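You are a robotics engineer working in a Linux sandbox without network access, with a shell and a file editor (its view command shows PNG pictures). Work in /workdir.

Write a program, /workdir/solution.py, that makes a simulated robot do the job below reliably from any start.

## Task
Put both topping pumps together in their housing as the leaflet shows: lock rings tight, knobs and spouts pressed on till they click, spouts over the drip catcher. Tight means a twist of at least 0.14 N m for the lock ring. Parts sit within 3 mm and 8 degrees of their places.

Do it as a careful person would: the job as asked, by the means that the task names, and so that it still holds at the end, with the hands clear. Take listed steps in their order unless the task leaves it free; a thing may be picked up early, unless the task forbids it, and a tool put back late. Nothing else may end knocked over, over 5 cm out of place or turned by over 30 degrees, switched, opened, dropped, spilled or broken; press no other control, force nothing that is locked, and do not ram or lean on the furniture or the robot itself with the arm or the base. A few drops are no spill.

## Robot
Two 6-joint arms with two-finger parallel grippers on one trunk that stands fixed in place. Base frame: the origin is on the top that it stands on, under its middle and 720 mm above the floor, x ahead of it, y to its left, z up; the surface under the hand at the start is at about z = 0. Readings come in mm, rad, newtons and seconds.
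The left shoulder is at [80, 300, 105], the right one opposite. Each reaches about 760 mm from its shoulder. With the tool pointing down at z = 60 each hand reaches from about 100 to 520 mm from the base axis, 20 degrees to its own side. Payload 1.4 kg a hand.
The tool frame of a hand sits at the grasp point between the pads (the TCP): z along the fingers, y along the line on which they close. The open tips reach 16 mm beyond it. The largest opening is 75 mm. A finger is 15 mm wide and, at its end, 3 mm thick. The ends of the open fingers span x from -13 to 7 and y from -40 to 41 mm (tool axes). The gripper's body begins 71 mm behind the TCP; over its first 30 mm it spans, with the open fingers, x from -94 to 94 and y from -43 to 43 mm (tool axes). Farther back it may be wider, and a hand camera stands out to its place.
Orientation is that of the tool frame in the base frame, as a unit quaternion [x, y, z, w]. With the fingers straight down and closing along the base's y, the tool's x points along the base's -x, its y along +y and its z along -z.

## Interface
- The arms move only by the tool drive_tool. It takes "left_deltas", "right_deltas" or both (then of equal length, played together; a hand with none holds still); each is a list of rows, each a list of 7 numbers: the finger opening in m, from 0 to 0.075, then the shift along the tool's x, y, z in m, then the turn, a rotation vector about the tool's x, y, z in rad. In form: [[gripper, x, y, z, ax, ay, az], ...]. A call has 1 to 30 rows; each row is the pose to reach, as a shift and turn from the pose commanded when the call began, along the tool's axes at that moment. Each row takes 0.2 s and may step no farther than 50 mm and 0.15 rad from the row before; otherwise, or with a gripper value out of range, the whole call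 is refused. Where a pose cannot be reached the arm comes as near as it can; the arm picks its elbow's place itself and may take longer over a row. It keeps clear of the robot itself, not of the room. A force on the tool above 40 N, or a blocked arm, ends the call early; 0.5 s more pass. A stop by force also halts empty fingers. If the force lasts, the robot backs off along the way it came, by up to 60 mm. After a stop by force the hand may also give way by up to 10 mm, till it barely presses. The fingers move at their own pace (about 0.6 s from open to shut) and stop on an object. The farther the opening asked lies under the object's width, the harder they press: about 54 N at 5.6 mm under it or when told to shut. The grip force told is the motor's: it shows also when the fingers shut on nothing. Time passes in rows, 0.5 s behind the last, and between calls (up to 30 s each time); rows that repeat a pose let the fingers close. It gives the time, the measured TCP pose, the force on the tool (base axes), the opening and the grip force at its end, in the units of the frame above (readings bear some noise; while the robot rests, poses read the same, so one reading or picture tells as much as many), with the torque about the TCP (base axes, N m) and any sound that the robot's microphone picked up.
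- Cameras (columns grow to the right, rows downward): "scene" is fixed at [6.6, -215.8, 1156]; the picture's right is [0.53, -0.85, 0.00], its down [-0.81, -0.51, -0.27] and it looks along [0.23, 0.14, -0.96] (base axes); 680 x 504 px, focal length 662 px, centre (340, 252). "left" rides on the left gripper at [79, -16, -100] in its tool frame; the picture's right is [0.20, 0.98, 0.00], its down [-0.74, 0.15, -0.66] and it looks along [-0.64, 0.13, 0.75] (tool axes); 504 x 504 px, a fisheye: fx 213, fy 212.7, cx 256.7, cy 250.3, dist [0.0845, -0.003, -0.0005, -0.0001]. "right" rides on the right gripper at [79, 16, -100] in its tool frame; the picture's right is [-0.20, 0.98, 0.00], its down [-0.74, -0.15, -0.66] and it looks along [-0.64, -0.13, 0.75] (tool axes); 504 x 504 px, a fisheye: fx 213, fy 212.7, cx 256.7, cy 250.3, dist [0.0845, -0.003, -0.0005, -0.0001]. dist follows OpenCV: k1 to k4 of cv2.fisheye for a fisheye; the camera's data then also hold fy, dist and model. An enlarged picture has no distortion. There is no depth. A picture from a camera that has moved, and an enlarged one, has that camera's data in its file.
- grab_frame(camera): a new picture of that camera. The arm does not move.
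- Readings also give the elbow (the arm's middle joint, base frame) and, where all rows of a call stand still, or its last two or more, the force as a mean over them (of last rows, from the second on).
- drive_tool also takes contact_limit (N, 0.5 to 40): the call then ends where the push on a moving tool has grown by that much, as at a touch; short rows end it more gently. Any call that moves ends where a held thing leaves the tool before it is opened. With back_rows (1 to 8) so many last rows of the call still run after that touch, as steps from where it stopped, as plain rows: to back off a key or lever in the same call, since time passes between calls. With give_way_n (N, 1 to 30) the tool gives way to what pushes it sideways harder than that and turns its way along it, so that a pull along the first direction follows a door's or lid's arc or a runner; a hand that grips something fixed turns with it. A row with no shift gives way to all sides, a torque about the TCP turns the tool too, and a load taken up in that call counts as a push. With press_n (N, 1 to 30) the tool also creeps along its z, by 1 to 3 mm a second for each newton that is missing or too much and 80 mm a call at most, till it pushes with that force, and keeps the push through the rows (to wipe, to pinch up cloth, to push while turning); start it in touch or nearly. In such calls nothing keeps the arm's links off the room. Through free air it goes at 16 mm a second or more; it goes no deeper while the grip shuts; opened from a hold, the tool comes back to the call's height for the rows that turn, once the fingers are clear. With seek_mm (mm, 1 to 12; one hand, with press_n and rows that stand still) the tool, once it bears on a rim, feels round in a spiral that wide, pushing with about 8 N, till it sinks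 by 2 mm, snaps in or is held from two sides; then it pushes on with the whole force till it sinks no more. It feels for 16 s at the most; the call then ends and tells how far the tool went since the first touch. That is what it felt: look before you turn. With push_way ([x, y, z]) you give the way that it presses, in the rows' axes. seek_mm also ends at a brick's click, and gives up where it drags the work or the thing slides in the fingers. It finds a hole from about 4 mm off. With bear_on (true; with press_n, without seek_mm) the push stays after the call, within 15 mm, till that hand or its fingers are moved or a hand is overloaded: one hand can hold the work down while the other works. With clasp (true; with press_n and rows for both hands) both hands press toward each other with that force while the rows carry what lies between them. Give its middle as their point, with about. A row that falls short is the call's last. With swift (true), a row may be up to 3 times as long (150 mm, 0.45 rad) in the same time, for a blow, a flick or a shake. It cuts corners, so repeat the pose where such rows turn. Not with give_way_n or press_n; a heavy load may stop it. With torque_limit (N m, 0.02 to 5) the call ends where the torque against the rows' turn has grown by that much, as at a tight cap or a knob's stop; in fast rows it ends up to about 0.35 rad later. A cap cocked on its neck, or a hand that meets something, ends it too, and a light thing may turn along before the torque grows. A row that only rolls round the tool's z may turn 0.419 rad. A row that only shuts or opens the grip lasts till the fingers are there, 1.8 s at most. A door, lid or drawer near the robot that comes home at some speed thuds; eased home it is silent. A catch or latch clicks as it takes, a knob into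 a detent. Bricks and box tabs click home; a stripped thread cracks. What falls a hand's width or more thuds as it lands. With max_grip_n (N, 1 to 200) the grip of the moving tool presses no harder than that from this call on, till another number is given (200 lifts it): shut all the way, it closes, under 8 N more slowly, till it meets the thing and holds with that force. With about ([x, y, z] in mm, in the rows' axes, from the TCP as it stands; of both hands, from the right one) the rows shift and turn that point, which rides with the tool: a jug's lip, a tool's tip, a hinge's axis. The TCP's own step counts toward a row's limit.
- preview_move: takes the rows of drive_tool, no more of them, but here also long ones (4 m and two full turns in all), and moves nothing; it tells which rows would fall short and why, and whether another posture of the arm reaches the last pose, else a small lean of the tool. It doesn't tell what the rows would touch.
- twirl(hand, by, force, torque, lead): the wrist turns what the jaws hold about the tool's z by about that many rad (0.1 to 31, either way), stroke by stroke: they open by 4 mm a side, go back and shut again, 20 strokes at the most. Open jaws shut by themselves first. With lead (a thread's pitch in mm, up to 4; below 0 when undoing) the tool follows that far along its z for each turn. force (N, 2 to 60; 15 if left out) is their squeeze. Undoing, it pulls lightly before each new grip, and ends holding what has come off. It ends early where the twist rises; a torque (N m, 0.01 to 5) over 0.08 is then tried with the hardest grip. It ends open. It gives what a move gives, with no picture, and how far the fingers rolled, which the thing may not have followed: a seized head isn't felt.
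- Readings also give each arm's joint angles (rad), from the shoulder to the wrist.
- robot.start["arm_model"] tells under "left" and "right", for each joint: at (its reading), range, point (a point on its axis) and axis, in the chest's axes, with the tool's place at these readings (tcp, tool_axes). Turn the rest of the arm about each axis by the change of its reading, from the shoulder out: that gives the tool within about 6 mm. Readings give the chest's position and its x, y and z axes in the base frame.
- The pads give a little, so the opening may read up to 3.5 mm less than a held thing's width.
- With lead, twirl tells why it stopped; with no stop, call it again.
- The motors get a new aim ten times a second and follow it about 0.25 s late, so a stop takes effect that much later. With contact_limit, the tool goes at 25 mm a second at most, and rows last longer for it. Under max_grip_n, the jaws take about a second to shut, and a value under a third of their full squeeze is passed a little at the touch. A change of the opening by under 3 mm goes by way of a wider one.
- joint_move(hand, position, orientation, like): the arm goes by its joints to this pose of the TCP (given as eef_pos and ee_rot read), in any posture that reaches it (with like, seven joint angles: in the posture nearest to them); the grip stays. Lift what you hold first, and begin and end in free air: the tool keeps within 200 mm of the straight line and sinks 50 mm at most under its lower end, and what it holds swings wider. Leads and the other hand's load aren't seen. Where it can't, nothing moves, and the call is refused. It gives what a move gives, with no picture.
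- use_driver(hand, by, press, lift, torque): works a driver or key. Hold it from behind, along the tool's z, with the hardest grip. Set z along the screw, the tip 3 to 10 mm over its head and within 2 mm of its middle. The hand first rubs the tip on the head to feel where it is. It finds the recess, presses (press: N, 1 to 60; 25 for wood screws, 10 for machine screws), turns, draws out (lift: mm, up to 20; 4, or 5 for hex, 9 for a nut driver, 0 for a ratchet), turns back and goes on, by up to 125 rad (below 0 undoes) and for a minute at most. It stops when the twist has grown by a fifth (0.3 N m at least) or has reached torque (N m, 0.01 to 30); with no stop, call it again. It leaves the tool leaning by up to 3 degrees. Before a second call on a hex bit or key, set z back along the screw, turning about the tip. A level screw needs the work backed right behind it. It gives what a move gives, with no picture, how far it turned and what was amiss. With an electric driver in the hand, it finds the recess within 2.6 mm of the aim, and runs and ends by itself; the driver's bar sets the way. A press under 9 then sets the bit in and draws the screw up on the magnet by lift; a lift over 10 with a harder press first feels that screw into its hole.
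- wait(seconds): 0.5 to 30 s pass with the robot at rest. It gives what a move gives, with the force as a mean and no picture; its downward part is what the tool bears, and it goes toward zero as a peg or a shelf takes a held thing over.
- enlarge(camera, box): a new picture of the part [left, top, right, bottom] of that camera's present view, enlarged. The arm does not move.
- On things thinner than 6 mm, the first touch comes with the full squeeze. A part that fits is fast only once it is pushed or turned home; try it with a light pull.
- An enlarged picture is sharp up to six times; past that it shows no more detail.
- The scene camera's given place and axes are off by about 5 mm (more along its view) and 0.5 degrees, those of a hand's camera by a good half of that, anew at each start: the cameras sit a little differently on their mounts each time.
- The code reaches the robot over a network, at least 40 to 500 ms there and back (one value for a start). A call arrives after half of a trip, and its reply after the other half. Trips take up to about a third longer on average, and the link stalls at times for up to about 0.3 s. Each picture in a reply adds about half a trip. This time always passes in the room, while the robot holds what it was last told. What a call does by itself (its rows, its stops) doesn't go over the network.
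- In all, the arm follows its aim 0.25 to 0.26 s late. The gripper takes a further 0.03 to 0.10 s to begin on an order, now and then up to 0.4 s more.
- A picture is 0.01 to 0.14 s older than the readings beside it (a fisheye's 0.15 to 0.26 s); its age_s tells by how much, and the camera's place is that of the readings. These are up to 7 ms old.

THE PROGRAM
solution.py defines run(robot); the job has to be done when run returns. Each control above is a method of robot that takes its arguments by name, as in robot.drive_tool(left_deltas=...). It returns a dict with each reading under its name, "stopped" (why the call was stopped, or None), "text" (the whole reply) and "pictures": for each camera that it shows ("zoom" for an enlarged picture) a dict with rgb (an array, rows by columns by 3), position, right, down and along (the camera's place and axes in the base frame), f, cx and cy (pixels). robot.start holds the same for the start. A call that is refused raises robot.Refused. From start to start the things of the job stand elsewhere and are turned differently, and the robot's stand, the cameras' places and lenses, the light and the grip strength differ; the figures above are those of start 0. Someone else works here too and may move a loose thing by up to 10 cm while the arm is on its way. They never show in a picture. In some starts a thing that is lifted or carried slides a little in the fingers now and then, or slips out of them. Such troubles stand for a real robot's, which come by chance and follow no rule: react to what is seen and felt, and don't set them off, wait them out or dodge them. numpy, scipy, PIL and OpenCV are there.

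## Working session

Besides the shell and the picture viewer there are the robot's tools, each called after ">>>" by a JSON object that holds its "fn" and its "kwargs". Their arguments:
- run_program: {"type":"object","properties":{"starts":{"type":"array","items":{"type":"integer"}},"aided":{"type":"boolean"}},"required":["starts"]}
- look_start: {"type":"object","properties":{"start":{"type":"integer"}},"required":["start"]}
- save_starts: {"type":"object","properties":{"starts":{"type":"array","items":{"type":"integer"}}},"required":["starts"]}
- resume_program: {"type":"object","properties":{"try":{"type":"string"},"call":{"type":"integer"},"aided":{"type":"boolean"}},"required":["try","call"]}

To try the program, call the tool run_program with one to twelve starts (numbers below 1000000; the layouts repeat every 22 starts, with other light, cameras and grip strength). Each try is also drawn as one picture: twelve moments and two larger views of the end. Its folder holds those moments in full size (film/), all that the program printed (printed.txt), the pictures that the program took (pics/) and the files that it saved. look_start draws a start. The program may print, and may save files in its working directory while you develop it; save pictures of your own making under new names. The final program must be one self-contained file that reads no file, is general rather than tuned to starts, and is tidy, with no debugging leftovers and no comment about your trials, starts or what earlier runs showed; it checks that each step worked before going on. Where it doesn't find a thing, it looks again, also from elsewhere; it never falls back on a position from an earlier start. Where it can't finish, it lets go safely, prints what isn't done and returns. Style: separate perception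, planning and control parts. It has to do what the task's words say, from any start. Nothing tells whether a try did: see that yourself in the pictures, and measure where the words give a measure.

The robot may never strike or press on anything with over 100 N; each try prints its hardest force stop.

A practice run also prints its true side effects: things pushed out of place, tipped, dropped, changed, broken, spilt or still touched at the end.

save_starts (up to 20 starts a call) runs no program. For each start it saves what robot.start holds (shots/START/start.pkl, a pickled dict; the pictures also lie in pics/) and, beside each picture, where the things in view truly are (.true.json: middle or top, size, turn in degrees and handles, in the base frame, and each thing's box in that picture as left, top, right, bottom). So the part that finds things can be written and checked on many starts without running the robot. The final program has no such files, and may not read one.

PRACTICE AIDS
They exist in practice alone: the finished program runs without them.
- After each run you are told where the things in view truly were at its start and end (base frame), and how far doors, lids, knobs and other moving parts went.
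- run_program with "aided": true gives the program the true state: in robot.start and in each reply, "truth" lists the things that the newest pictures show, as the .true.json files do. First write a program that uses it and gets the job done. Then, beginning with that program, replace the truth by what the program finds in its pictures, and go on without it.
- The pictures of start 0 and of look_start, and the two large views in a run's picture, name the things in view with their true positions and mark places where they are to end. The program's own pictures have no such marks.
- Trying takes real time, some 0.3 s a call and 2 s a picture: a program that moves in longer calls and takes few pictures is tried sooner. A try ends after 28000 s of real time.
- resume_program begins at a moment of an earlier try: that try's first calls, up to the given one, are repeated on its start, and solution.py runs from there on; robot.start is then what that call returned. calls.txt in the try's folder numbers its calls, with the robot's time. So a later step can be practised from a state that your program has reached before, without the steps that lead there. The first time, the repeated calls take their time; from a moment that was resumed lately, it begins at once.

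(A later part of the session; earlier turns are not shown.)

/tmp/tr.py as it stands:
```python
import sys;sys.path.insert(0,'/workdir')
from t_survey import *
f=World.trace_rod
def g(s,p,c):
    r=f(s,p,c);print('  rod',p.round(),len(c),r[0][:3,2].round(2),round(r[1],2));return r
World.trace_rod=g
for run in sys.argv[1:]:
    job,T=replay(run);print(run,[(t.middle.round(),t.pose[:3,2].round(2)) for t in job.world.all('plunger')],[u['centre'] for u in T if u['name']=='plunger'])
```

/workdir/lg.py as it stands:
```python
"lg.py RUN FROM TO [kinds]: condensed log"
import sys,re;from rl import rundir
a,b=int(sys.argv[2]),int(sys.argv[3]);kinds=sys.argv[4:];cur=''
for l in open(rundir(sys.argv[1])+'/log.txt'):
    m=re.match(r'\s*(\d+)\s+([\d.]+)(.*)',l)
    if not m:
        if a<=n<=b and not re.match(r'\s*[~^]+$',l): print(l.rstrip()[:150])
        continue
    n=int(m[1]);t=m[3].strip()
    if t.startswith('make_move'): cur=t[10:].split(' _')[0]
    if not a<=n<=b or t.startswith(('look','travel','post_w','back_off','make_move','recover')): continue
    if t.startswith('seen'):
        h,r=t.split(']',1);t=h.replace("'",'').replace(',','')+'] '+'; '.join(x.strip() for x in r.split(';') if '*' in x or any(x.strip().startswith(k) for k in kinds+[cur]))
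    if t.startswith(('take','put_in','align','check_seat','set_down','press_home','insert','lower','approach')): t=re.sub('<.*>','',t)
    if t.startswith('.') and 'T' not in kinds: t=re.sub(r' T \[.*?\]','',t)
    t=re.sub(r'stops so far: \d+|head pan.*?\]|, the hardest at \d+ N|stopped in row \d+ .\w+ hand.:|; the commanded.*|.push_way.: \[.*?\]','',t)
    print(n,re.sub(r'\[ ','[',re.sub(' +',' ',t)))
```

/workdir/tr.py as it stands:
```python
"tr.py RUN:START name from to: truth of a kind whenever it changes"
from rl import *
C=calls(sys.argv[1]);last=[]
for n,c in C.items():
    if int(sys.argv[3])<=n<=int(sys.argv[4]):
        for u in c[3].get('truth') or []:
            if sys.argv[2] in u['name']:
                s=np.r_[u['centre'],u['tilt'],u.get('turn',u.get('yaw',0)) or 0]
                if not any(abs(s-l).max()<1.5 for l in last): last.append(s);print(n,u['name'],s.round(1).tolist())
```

```bash
cd /workdir; n=$(grep "plan <catcher" runs/036_start320/log.txt | head -1 | awk '{print $1}'); python3 lg.py 036:320 $n 935 | grep -v "^[0-9]* \(take\|approach\|align\|check_seat\|lower\|->\)" | cut -c1-170 | awk '/put_in/{p=1} p' | head -120
```

```text
723 put_in catcher 0
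724 . r 30 [284.3 -93.7 345.1] F [0.6 1. 0.4] w 38.3
725 . r 30 [126.6 -113.5 66.2] F [-0.1 1.4 0.9] w 38.3
726 . r 5 [129.8 -104.5 52. ] F [-0.2 0.1 -1.6] w 38.3
726 slip_in catcher <catcher right from [267. -585. 9.] to [133. -137. 9.] w39.0 g[18. -4.6 19.9] gz[-0. -0.2 -1. ] tilt 10/10>
729 seen [s23 l19 r5] *catcher [-1.5 0.1 -0.2] 2/2; spring [2.9 -1.2 0.6] 0/0 ev 2.5
730 . r 3 [128.8 -105.9 48.4] F [1.4 -1.1 -0.9] w 38.3
733 seen [s23 l20 r4] *catcher [-1.1 0.1 -0.4] 1/1; spring [2.9 -1.2 0.6] 0/0 ev 2.6
734 . r 12 [127.3 -99.6 45.8] F [-1. -0.1 -0.4] w 38.3
735 . r 18 [128.2 -106.7 38. ] F [-1.7 -2.7 4.9] w 38.3
736 . r 3 [128. -106.6 48.1] F [0.7 -1.6 -2.2] w 38.3
739 seen [s22 l19 r5] *catcher [-1.2 -0.6 -2.4] 2/4 ev 1.8
740 . r 10 [127.3 -111. 44.5] F [-0.6 -0.6 0.1] w 38.3
741 . r 18 [128.1 -107. 39.1] F [-2.1 3. 5.8] w 38.1
742 . r 3 [128.2 -107.1 49.3] F [0. 0.1 -0.6] w 38.1
745 seen [s25 l21 r4] *catcher [0.3 1.1 0.3] 3/6; spring [2.9 -0.5 0.6] 0/0 ev 2.2
746 . r 4 [127.5 -107.7 48.8] F [1.1 -0.7 -1.2] w 38.1
749 seen [s27 l21 r8] *catcher [-0.3 1.2 -0.3] 1/3; spring [2.9 -0.5 0.6] 0/0 ev 2.3
749 SETBACK the catcher slid in the fingers
752 seen [s27 l21 r8] *catcher [-0.3 1.1 -0.7] 2/3; spring [2.9 -0.5 0.6] 0/0 ev 2.3
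753 . r 3 [127.8 -108.4 61.9] F [-0.8 0.9 -0.8] w 38.1
753 plan <catcher right from [134. -137. 32.] to [139. 76. 0.] w38.3 g[18.4 -0.3 24.7] gz[-0. -0.3 -1. ] tilt 14/16> 0.5s
754 . l 7 [3.5 135.4 160.5] F [-0.6 1.5 0.3] w 34.9
754 set_down 
755 . r 30 [120.2 -62.9 300.6] F [-1. -0.7 -2.7] w 38.1
756 . r 29 [125.4 61.8 75.9] F [1. 0.4 -0.1] w 38.1
759 seen [s6 l4 r32] *catcher [-0.8 1.3 -0.8] 1/1; spring [2.9 -0.5 0.6] 0/0 ev 3.6
760 . r 3 [124.6 61.5 72.6] F [-0.5 0.2 -0.5] w 38.1
763 seen [s5 l6 r32] *catcher [-0.4 1.1 -0.5] 1/0; spring [2.9 -0.5 0.6] 0/0 ev 3.6
764 . r 7 [125.6 62.8 52.5] F [-0.4 -0.8 0. ] w 38.1
765 . r 5 [124.8 62.9 26.1] F [0.1 -0.6 1.4] w 38.1
765 let_go catcher
766 . r 2 [124.3 62.1 26.6] F [-1.3 -1.2 -0.4] w 38.1
767 . r 1 [124.7 63.6 27.5] F [0.6 1.3 -0.7] w 50.0
768 . r 6 [140.3 59.3 80.3] F [0.3 0.1 -1. ] w 50.0
771 seen [s7 l6 r33] spring [2.9 -0.6 0.6] 0/0
771 plan <catcher right from [137. 77. 10.] to [133. -137. 9.] w39.0 g[18. -4.6 19.9] gz[-0. -0.2 -1. ] tilt 10/10> 0.3s
772 . l 6 [-40.7 80.8 220.8] F [0.6 0.1 0. ] w 34.9
773 . r 4 [130.5 62.5 78.3] F [2.4 2.8 0.6] w 50.0
774 seen [r37] spring [2.9 -0.6 0.6] 0/0
775 . r 6 [122.1 65.4 26.5] F [-0.1 -0.4 0. ] w 50.0
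776 seen [r27] spring [2.9 -0.6 0.6] 0/0
777 . r 3 [120.7 64.2 24.3] F [0.4 -0.6 1.8] w 50.0
778 seen [r27] spring [2.9 -0.6 0.6] 0/0
779 . r 1 {'max_grip_n': 50} [120.6 65.1 24.6] F [0.4 -0.1 1.6] w 38.4
780 . r 6 [120.2 64.3 63.3] F [0.2 0.5 -1. ] w 38.4
780 put_in catcher 0
781 . r 30 [98.9 -114.7 260.2] F [1.7 -0.9 -2.8] w 38.4
782 . r 24 [129.3 -105.4 48.6] F [0.7 2.1 -1.3] w 38.4
782 slip_in catcher <catcher right from [137. 77. 9.] to [133. -137. 9.] w39.0 g[18. -4.6 19.9] gz[-0. -0.2 -1. ] tilt 10/10>
785 seen [s22 l17 r4] *catcher [-0.9 0.3 -0.3] 0/1; spring [2.9 -0.5 0.6] 0/0 ev 1.2
786 . r 12 [129.2 -102. 44. ] F [0.1 -0.6 0.2] w 38.4
787 . r 18 [133.9 -108. 43.6] F [-1.2 0.4 0.6] w 38.4 the force on the tool passed its limit at 40 N (the readings are from after the stop)
787 SETBACK the force on the tool passed its limit at 40 N (the readings are from after the stop)
790 seen [s19 l19 r0] *catcher [-1. -0.4 -0.6] 10/12 ev 0.1
790 plan <catcher right from [134. -137. 28.] to [133. -138. 9.] w38.4 g[18.2 -4.6 23.1] gz[0. -0.2 -1. ] tilt 4/10> 0.2s
791 . l 20 [219.5 22.3 111.4] F [0.7 0.5 0.4] w 34.9 
791 put_in catcher 0
792 . r 29 [131.1 -108.8 49.1] F [-0.6 -0.3 -1. ] w 38.4 
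792 slip_in catcher <catcher right from [134. -137. 28.] to [133. -138. 9.] w38.4 g[18.2 -4.6 23.1] gz[0. -0.2 -1. ] tilt 4/10>
795 seen [s22 l11 r3] *catcher [0. 0.3 -1.1] 1/2 ev 2.1
796 . r 11 [128.2 -102.3 44.2] F [0.8 2. 0.2] w 38.4 
797 . r 17 [128.5 -107. 38. ] F [-4.1 -2.7 4.3] w 38.5 
798 . r 3 [128.2 -107.5 46.6] F [-0.7 -0.1 -1.4] w 38.5 
801 seen [s24 l11 r3] *catcher [-0.9 -0.2 -1.9] 3/4 ev 3.7
802 . r 4 [128.8 -107.6 51.2] F [-0.7 1.2 1. ] w 38.5 
805 seen [s27 l12 r7] *catcher [-1.2 -0.4 -1.9] 0/1 ev 3.7
806 . r 12 [128.8 -113.7 44.4] F [-0.9 -0.2 -0.1] w 38.5 
807 . r 17 [127.7 -108.4 40.5] F [-2.9 1.6 6.8] w 38.0 
808 . r 3 [128.9 -110.6 49.3] F [-0.5 -0.1 -1.4] w 38.0 
811 seen [s28 l12 r7] *catcher [-0.4 -0.3 0.5] 4/4 ev 2.9
812 . r 4 [127.5 -108.9 48.7] F [1. -1.4 -1.9] w 38.0 
815 seen [s29 l11 r6] *catcher [0.1 -0.8 -0.6] 1/1 ev 5.0
815 SETBACK the catcher slid in the fingers
818 seen [s29 l13 r6] *catcher [0. -0.8 -0.7] 1/1 ev 4.7
819 . r 6 [127.5 -108.8 101.7] F [-0.7 -0.6 -2.1] w 38.0 
819 plan <catcher right from [133. -138. 31.] to [406. -106. 0.] w38.4 g[18.8 -2. 25.3] gz[-0. -0.3 -1. ] tilt 18/18> 0.6s
820 . l 10 [321.8 143.7 132.5] F [1.8 0.1 0.1] w 34.9 
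820 set_down 
821 . r 30 [438.1 -75.8 154.3] F [0.7 0.2 0.9] w 38.0 
822 . r 4 [419.8 -83.5 75.7] F [2.2 2.8 -0.2] w 38.0 
825 seen [s25 l6 r11] *catcher [0.8 0.4 -0.1] 1/1 ev 2.0
826 . r 3 [418.6 -82.4 71.9] F [-0.8 -0.3 -0.5] w 38.0 
829 seen [s25 l6 r12] *catcher [0. 0.8 -0.8] 1/0 ev 2.0
830 . r 7 [418.1 -81.4 53.3] F [-0.6 -0.5 -0.8] w 38.0 
831 . r 5 [419.4 -80.6 27.7] F [-0.5 -0.7 -0.6] w 38.0 
831 let_go catcher
832 . r 2 [418.4 -79.9 28.3] F [-3.1 -2.3 -1.4] w 38.0 
833 . r 1 [419.4 -79.8 29.2] F [-0.7 -0.5 -0.4] w 50.1 
834 . r 6 [408.5 -68.9 77.4] F [-0.1 0.1 0. ] w 50.1 
837 seen [s24 l4 r15] 
837 plan <catcher right from [407. -103. 10.] to [133. -138. 9.] w39.0 g[18. -4.6 19.9] gz[-0. -0.2 -1. ] tilt 10/10> 0.3s
838 . l 20 [119.9 77.1 191.6] F [-0.4 0.4 -0.8] w 34.9 
839 . r 4 [414.1 -74.2 76.1] F [-0.1 -1.3 -0.1] w 50.1 
840 seen [r17] 
841 . r 6 [420.4 -81.3 25.1] F [-0.3 0.7 0.4] w 50.1 
842 seen [r9] 
843 . r 3 [420.2 -81.6 23.3] F [-0.8 -0.5 0. ] w 50.1 
844 seen [r9] 
845 . r 1 {'max_grip_n': 50} [420.7 -81.1 23.2] F [-0.9 -1.2 0.7] w 38.0 
846 . r 6 [421.9 -80.9 62.9] F [0.1 0.3 -1.6] w 38.0 
846 put_in catcher 0
847 . r 30 [100. -91.3 119.5] F [-0.7 -0.8 -3.2] w 38.0 
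848 . r 10 [129.7 -107.3 48. ] F [-1.5 0.2 -1.3] w 38.0 
848 slip_in catcher <catcher right from [407. -103. 9.] to [132. -138. 9.] w39.0 g[18. -4.6 19.9] gz[-0. -0.2 -1. ] tilt 10/10>
851 seen [s21 l11 r4] *catcher [-0.4 -0.5 -0.7] 0/0 ev 1.8
852 . r 12 [128.5 -102.3 43.8] F [0.2 -0.4 0. ] w 38.0 
853 . r 18 [127.8 -107.8 36.8] F [-2.2 -2.4 4.1] w 38.4 
854 . r 3 [128.8 -109.2 46.2] F [-1. -0.1 -1.5] w 38.4 
857 seen [s22 l11 r2] *catcher [-0.8 -1. -1.7] 3/3 ev 2.5
858 . r 4 [127.9 -107.4 49.7] F [-0.5 -0.2 -0.9] w 38.4 
861 seen [s25 l11 r5] *catcher [-0.9 -1.4 -1.6] 1/1 ev 2.2
862 . r 12 [128.4 -113.1 43.6] F [-0.9 -0.1 0.2] w 38.4 
863 . r 17 [127.3 -108.7 39.7] F [-3.5 2.5 7. ] w 38.3 
864 . r 3 [126.7 -108.9 48.8] F [0.1 -0.5 -1.9] w 38.3 
867 seen [s25 l11 r4] *catcher [-0.5 -0.1 0.5] 4/4 ev 1.9
868 . r 4 [128. -108.1 48.5] F [0.1 -0.5 -0.3] w 38.3 
871 seen [s27 l10 r7] *catcher [-0.4 -0.5 -0.1] 1/1 ev 2.2
874 seen [s27 l11 r7] *catcher [-0.3 -0.4 -0.4] 1/1 ev 2.3
874 SETBACK the catcher slid in the fingers
```

```bash
cd /workdir; python3 tr.py 036:320 "drip catcher" 726 935 | awk '$1<750 || $1>780 && $1<790 || $1>848' | head -50; python3 lg.py 036:320 874 935 | grep "plan\|slip_in\|^[0-9]* \. r" | cut -c1-170 | tail -22;  python3 tr.py 036:314 "drip catcher" 690 785 | awk '$1<708|| $1>757'; python3 rl.py 036:320 737 738 739 789 | tail -1
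```

```text
726 drip catcher [132.0, -134.0, 37.0, 2.0, 92.0]
730 drip catcher [131.0, -136.0, 34.0, 1.0, 92.0]
734 drip catcher [127.0, -129.0, 31.0, 9.0, 92.0]
735 drip catcher [130.0, -136.0, 23.0, 4.0, 92.0]
736 drip catcher [130.0, -136.0, 33.0, 4.0, 92.0]
740 drip catcher [128.0, -141.0, 31.0, 10.0, 93.0]
741 drip catcher [130.0, -137.0, 23.0, 6.0, 92.0]
742 drip catcher [130.0, -137.0, 33.0, 6.0, 92.0]
746 drip catcher [131.0, -138.0, 33.0, 3.0, 92.0]
781 drip catcher [86.0, -131.0, 236.0, 38.0, 60.0]
786 drip catcher [128.0, -131.0, 29.0, 8.0, 92.0]
787 drip catcher [132.0, -137.0, 29.0, 12.0, 92.0]
853 drip catcher [129.0, -138.0, 22.0, 3.0, 92.0]
854 drip catcher [129.0, -139.0, 32.0, 3.0, 92.0]
880 drip catcher [101.0, -84.0, 236.0, 42.0, -21.0]
881 drip catcher [140.0, 100.0, 60.0, 0.0, -97.0]
885 drip catcher [138.0, 100.0, 54.0, 0.0, -97.0]
889 drip catcher [138.0, 100.0, 37.0, 0.0, -97.0]
890 drip catcher [138.0, 100.0, 10.0, 0.0, -97.0]
904 drip catcher [136.0, 100.0, 48.0, 0.0, -97.0]
905 drip catcher [142.0, -67.0, 324.0, 70.0, 9.0]
916 drip catcher [128.0, -143.0, 30.0, 10.0, 93.0]
919 drip catcher [129.0, -138.0, 19.0, 0.0, 93.0]
892 . r 1 [131.2 85.4 26.3] F [0.8 0.1 0.1] w 50.3 
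893 . r 6 [146.6 82.2 74.5] F [-0.1 -0.5 -0.7] w 50.3 
896 plan <catcher right from [143. 101. 9.] to [132. -138. 9.] w39.0 g[18. -4.6 19.9] gz[-0. -0.2 -1. ] tilt 10/10> 0.3s
897 . r 4 [140. 84.6 74.2] F [-0.9 -0.3 -1.4] w 50.3 
899 . r 6 [130.4 87.3 27.1] F [-0.5 0.3 0.6] w 50.3 
901 . r 3 [128.9 87.2 24.8] F [0.1 -0.8 1.4] w 50.3 
903 . r 1 {'max_grip_n': 50} [129. 87.5 25.1] F [1.4 2.5 2.2] w 38.4 
904 . r 6 [128.3 85.8 64.1] F [0.1 -0.1 -1.2] w 38.4 
905 . r 30 [157.1 -70.6 348.4] F [-0.8 -0.4 1.3] w 38.4 
906 . r 29 [129.3 -105.6 48.9] F [0.1 -0.3 -0.5] w 38.4 
906 slip_in catcher <catcher right from [143. 101. 9.] to [132. -138. 9.] w39.0 g[18. -4.6 19.9] gz[-0. -0.2 -1. ] tilt 10/10>
910 . r 12 [128.7 -102.8 44. ] F [-0.9 0.3 0.1] w 38.4 
911 . r 18 [128.3 -108. 37.7] F [-2.2 -3.9 4.9] w 38.2 
912 . r 3 [128.2 -108. 46.8] F [-1.7 0.6 -1.9] w 38.2 
916 . r 11 [128.8 -112.5 43.6] F [-0.2 -0.6 0. ] w 38.2 
917 . r 17 [127.8 -108.1 36.8] F [-1.2 1.7 2.2] w 38.3 
918 . r 2 [127.5 -108.2 36.7] F [-0.5 1.1 1.3] w 38.3 
919 . r 1 [127.4 -108.1 36.6] F [0.1 -0. 1.1] w 50.3 
920 . r 3 [125.6 -109.3 46. ] F [-0.7 0.5 -0.2] w 50.3 
924 . r 13 [131.6 -83.1 256.3] F [-0.1 0.6 -1.1] w 50.3 
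929 . r 12 [208.1 -181.9 260.6] F [0. 0.4 2. ] w 50.3 
935 . r 27 [81. -611.3 338.8] F [0.2 0.6 -0.9] w 50.3 
690 drip catcher [147.0, 166.0, 10.0, 0.0, -88.0]
692 drip catcher [146.0, 164.0, 51.0, 0.0, -87.0]
693 drip catcher [235.0, -145.0, 265.0, 24.0, 105.0]
694 drip catcher [237.0, -224.0, 33.0, 3.0, 90.0]
698 drip catcher [242.0, -230.0, 26.0, 10.0, 90.0]
699 drip catcher [235.0, -226.0, 23.0, 4.0, 90.0]
700 drip catcher [235.0, -226.0, 27.0, 4.0, 90.0]
707 drip catcher [235.0, -226.0, 33.0, 4.0, 90.0]
758 drip catcher [233.0, -224.0, 29.0, 1.0, -90.0]
762 drip catcher [242.0, -229.0, 26.0, 8.0, -90.0]
763 drip catcher [236.0, -225.0, 20.0, 1.0, -90.0]
764 drip catcher [236.0, -225.0, 28.0, 1.0, -90.0]
768 drip catcher [231.0, -232.0, 29.0, 9.0, -89.0]
770 drip catcher [236.0, -226.0, 30.0, 2.0, -90.0]
774 drip catcher [242.0, -230.0, 28.0, 7.0, -90.0]
782 drip catcher [235.0, -224.0, 26.0, 2.0, -90.0]
```

View /tmp/m.png

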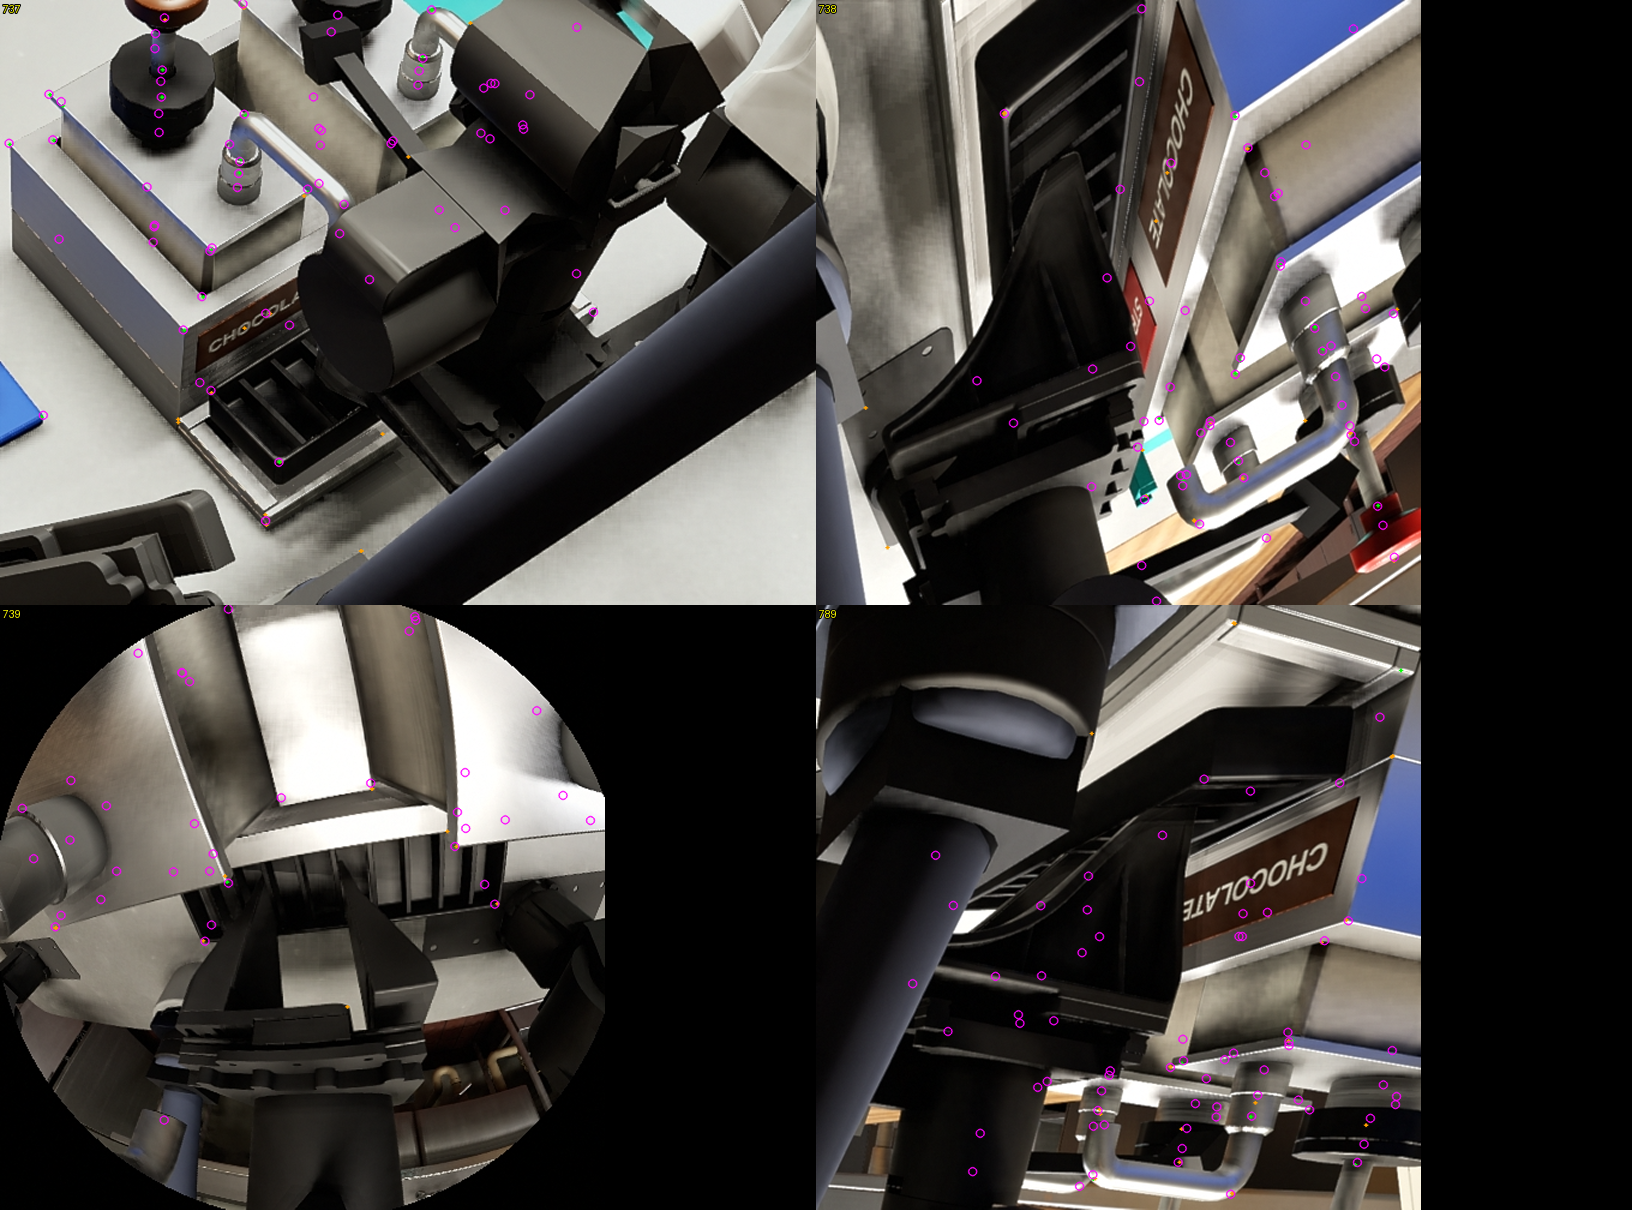

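```bash
cd /workdir; python3 tr.py 036:310 "spout" 585 710 | head -30; python3 lg.py 036:310 590 710 spout | grep -v "^[0-9]* \(take\|approach\|align\|check_seat\|lower\|->\)" | awk '$1<608 || $1>656' | cut -c1-200; python3 rl.py 036:310 662 666 668 688 691 705 -s=0.8| tail -1
```

```text
585 spout [311.0, 545.0, 8.0, 96.0, -116.0]
610 spout [219.0, 224.0, 14.0, 68.0, 99.0]
615 spout [310.0, 545.0, 8.0, 96.0, -118.0]
616 spout [310.0, 545.0, 49.0, 96.0, -119.0]
617 spout [164.0, 471.0, 53.0, 95.0, -26.0]
622 spout [162.0, 471.0, 35.0, 94.0, -28.0]
623 spout [163.0, 471.0, 8.0, 94.0, -29.0]
625 spout [162.0, 471.0, 8.0, 96.0, -12.0]
639 spout [162.0, 473.0, 8.0, 96.0, 2.0]
640 spout [167.0, 467.0, 46.0, 97.0, -4.0]
641 spout [268.0, 227.0, 183.0, 1.0, -91.0]
646 spout [266.0, 225.0, 164.0, 1.0, -91.0]
651 spout [267.0, 226.0, 150.0, 1.0, -90.0]
652 spout [267.0, 225.0, 145.0, 0.0, -90.0]
653 spout [267.0, 223.0, 145.0, 1.0, -91.0]
590 . r 1 {'max_grip_n': 54} [141.8 124.5 26.3] F [-0. -0.2 0.5] w 15.1
591 . r 6 [143.7 123.5 67.1] F [-0.8 -0.6 -1. ] w 15.1
591 put_in spout 1
592 . r 30 [282.2 43.2 191.8] F [-0.3 0.7 0.1] w 0.0 the held thing left the tool
592 SETBACK the held thing left the tool
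593 . r 1 [282.5 44. 192.6] F [0.5 0.7 0.5] w 25.9
594 . r 6 [283.2 -8.8 192.3] F [-3.3 -0.2 0.7] w 25.9
594 search spout _
594 inspect [292.7 -12.7 18.3]
595 . l 6 [208.2 106.6 155.1] F [-0.1 1.2 -0.4] w 62.3
598 seen [s12 l4 l43] ball [1.4 -2.8 0.1] 0/63
598 inspect [301.6 -182.6 25. ]
599 . r 12 [407.7 -208.4 65.3] F [-1. 1.3 0.7] w 25.9
602 seen [s6 r9 r18] ball [1.4 -2.8 0.1] 0/63
602 inspect [190. 215.6 25. ]
603 . l 22 [255. 272.8 181.3] F [0.8 0. 0.6] w 62.3
607 seen [s20 r3 l5 l40] ball [1.4 -2.7 0.1] 0/63
607 plan <spout left from [318. 547. 8.] to [190. 438. 12.] w17.0 g[-11. 0. 22.5] gz[1. 0. 0.] tilt 7/6> 4.2s
658 seen [s28 r28 l43] 
658 plan <spout left from [225. 238. 21.] to [298. 509. 10.] w17.0 g[-2.7 2.7 32.8] gz[0.2 -0.2 -0.9] tilt 9/20> 2.1s
659 . r 27 [81.5 -612.9 342. ] F [-0.5 2.8 -3.9] w 25.9
660 . l 30 [248.7 186.3 224.5] F [0.9 1. 2.5] w 40.1
661 . l 20 [186.8 245.3 81.9] F [1.1 -0.1 0.3] w 40.1
662 seen [l24] 
662 SETBACK the spout doesn't lie as planned
662 plan <spout left from [223. 224. 9.] to [144. -32. 12.] w17.0 g[12.1 0. 19.3] gz[-1. 0. 0.3] tilt 9/9> 4.8s
663 . r 23 [275.8 -191.3 149.3] F [1.4 0. 0.7] w 25.9
664 . l 30 [244.9 246.1 226. ] F [-1.2 -0.2 -2.8] w 28.1
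665 . l 16 [193.2 234.7 73.4] F [0.7 1.1 0.4] w 28.1
666 seen [l20] 
670 seen [s22 r10 l7 l20] spout [-1.8 0.8 -5. ] 96/68
671 . l 7 [193.2 229.7 31.7] F [0. -0.2 -0.6] w 28.1 the force on the tool passed its limit at 40 N (the readings are from after the stop)
671 SETBACK the force on the tool passed its limit at 40 N (the readings are from after the stop)
672 . l 6 [192.1 236.9 84.8] F [0.2 0. -0.9] w 28.1 
673 . l 5 [192.2 244.1 133.3] F [-0.6 -0.4 -0.8] w 28.1 
673 plan <spout right from [223. 226. 9.] to [383. -12. 222.] w17.0 g[10.5 2.8 28.8] gz[-0.8 -0.2 -0.5] tilt 38/35> 4.8s
674 . l 30 [241.4 163. 281.7] F [-1.2 -1.4 0.6] w 28.1 
675 . l 9 [380. 73.9 328.1] F [-1.7 0.3 -1.9] w 28.1 
676 . r 16 [170.8 193.3 75.2] F [1. -0.7 -0.3] w 44.1 
677 seen [r22] 
680 seen [s9 r10 r21] 
680 inspect [223.1 226.9 9.2]
681 . l 21 [201.3 353.3 101.9] F [0.5 0.7 0.4] w 28.1 
685 seen [s10 r8 l17 l48] 
685 SETBACK the spout wasn't seen where it had been
685 plan <spout left from [223. 227. 10.] to [325. -122. 158.] w17.0 g[7.7 -0. 12.6] gz[-0.6 0. 0.8] tilt 47/75> 6.4s
686 . r 30 [376.8 -208.2 256.9] F [-1.4 0.9 -0.9] w 44.1 
687 . l 19 [181.6 265.1 58.2] F [0.8 0.5 0. ] w 28.1 
688 seen [l28] 
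688 SETBACK the spout doesn't lie as planned
688 plan <spout left from [222. 227. 13.] to [104. 59. 12.] w17.0 g[12.1 -0. 25.7] gz[-1. 0. -0.3] tilt 11/21> 5.2s
689 . r 22 [204. -80.2 127.6] F [2.5 -1.2 0.7] w 44.1 
690 . l 25 [176.2 219.4 70.3] F [0. 0.5 1.3] w 28.1 
691 seen [l37] 
691 SETBACK the spout doesn't lie as planned
691 plan <spout right from [222. 228. 15.] to [290. -158. 10.] w17.0 g[6.7 3.8 32.4] gz[-0.5 -0.3 -0.8] tilt 43/38> 5.2s
692 . l 20 [300.6 66.5 397.3] F [-2.1 -1.1 -3.5] w 28.1 
693 . r 14 [161.8 190.5 76.5] F [0. -0.5 -0.2] w 27.9 
694 seen [r22] 
697 seen [s22 r12 r24] 
697 inspect [222. 228.1 14.7]
698 . l 19 [260.1 416.9 135.5] F [0.1 0. 0.3] w 28.1 
702 seen [s22 r10 l14 l29] 
702 SETBACK the spout wasn't seen where it had been
702 plan <spout left from [222. 228. 15.] to [298. 509. 10.] w12.0 g[6.1 -14.9 54.2] gz[-0.7 -0.3 -0.7] tilt 34/49> 5.3s
703 . r 10 [323.6 236. 323.6] F [-0.2 -1.7 -0.3] w 27.9 
704 . l 30 [177.2 297.1 206.9] F [0.2 2.1 1.3] w 22.9 
705 . l 29 [189. 197.9 69.2] F [-0.8 -0.4 0.1] w 22.9 
706 seen [l27] 
707 . l 6 [202.5 214.7 34.6] F [-5.7 -4.3 7.4] w 22.9 left hand out of reach, approached as far as the arm can: row 5 (row 5: the arm would meet the robot's body; short by 8.0 mm and 0.0 rad) | 
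707 SETBACK the arm fell short
708 . l 6 [190.1 195. 76.1] F [0.3 -0.2 -0.1] w 23.2 
708 plan <spout right from [222. 228. 14.] to [290. -158. 10.] w17.0 g[6.7 3.8 32.4] gz[-0.5 -0.3 -0.8] tilt 42/38> 4.0s
708 SETBACK there is no clear way
708 SETBACK GIVEUP spout
708 point_spout spout -1
708 inspect [273.2 227.3 144.9]
709 . r 6 [292. 117.9 329.4] F [0.7 0.2 0.7] w 27.9 
```

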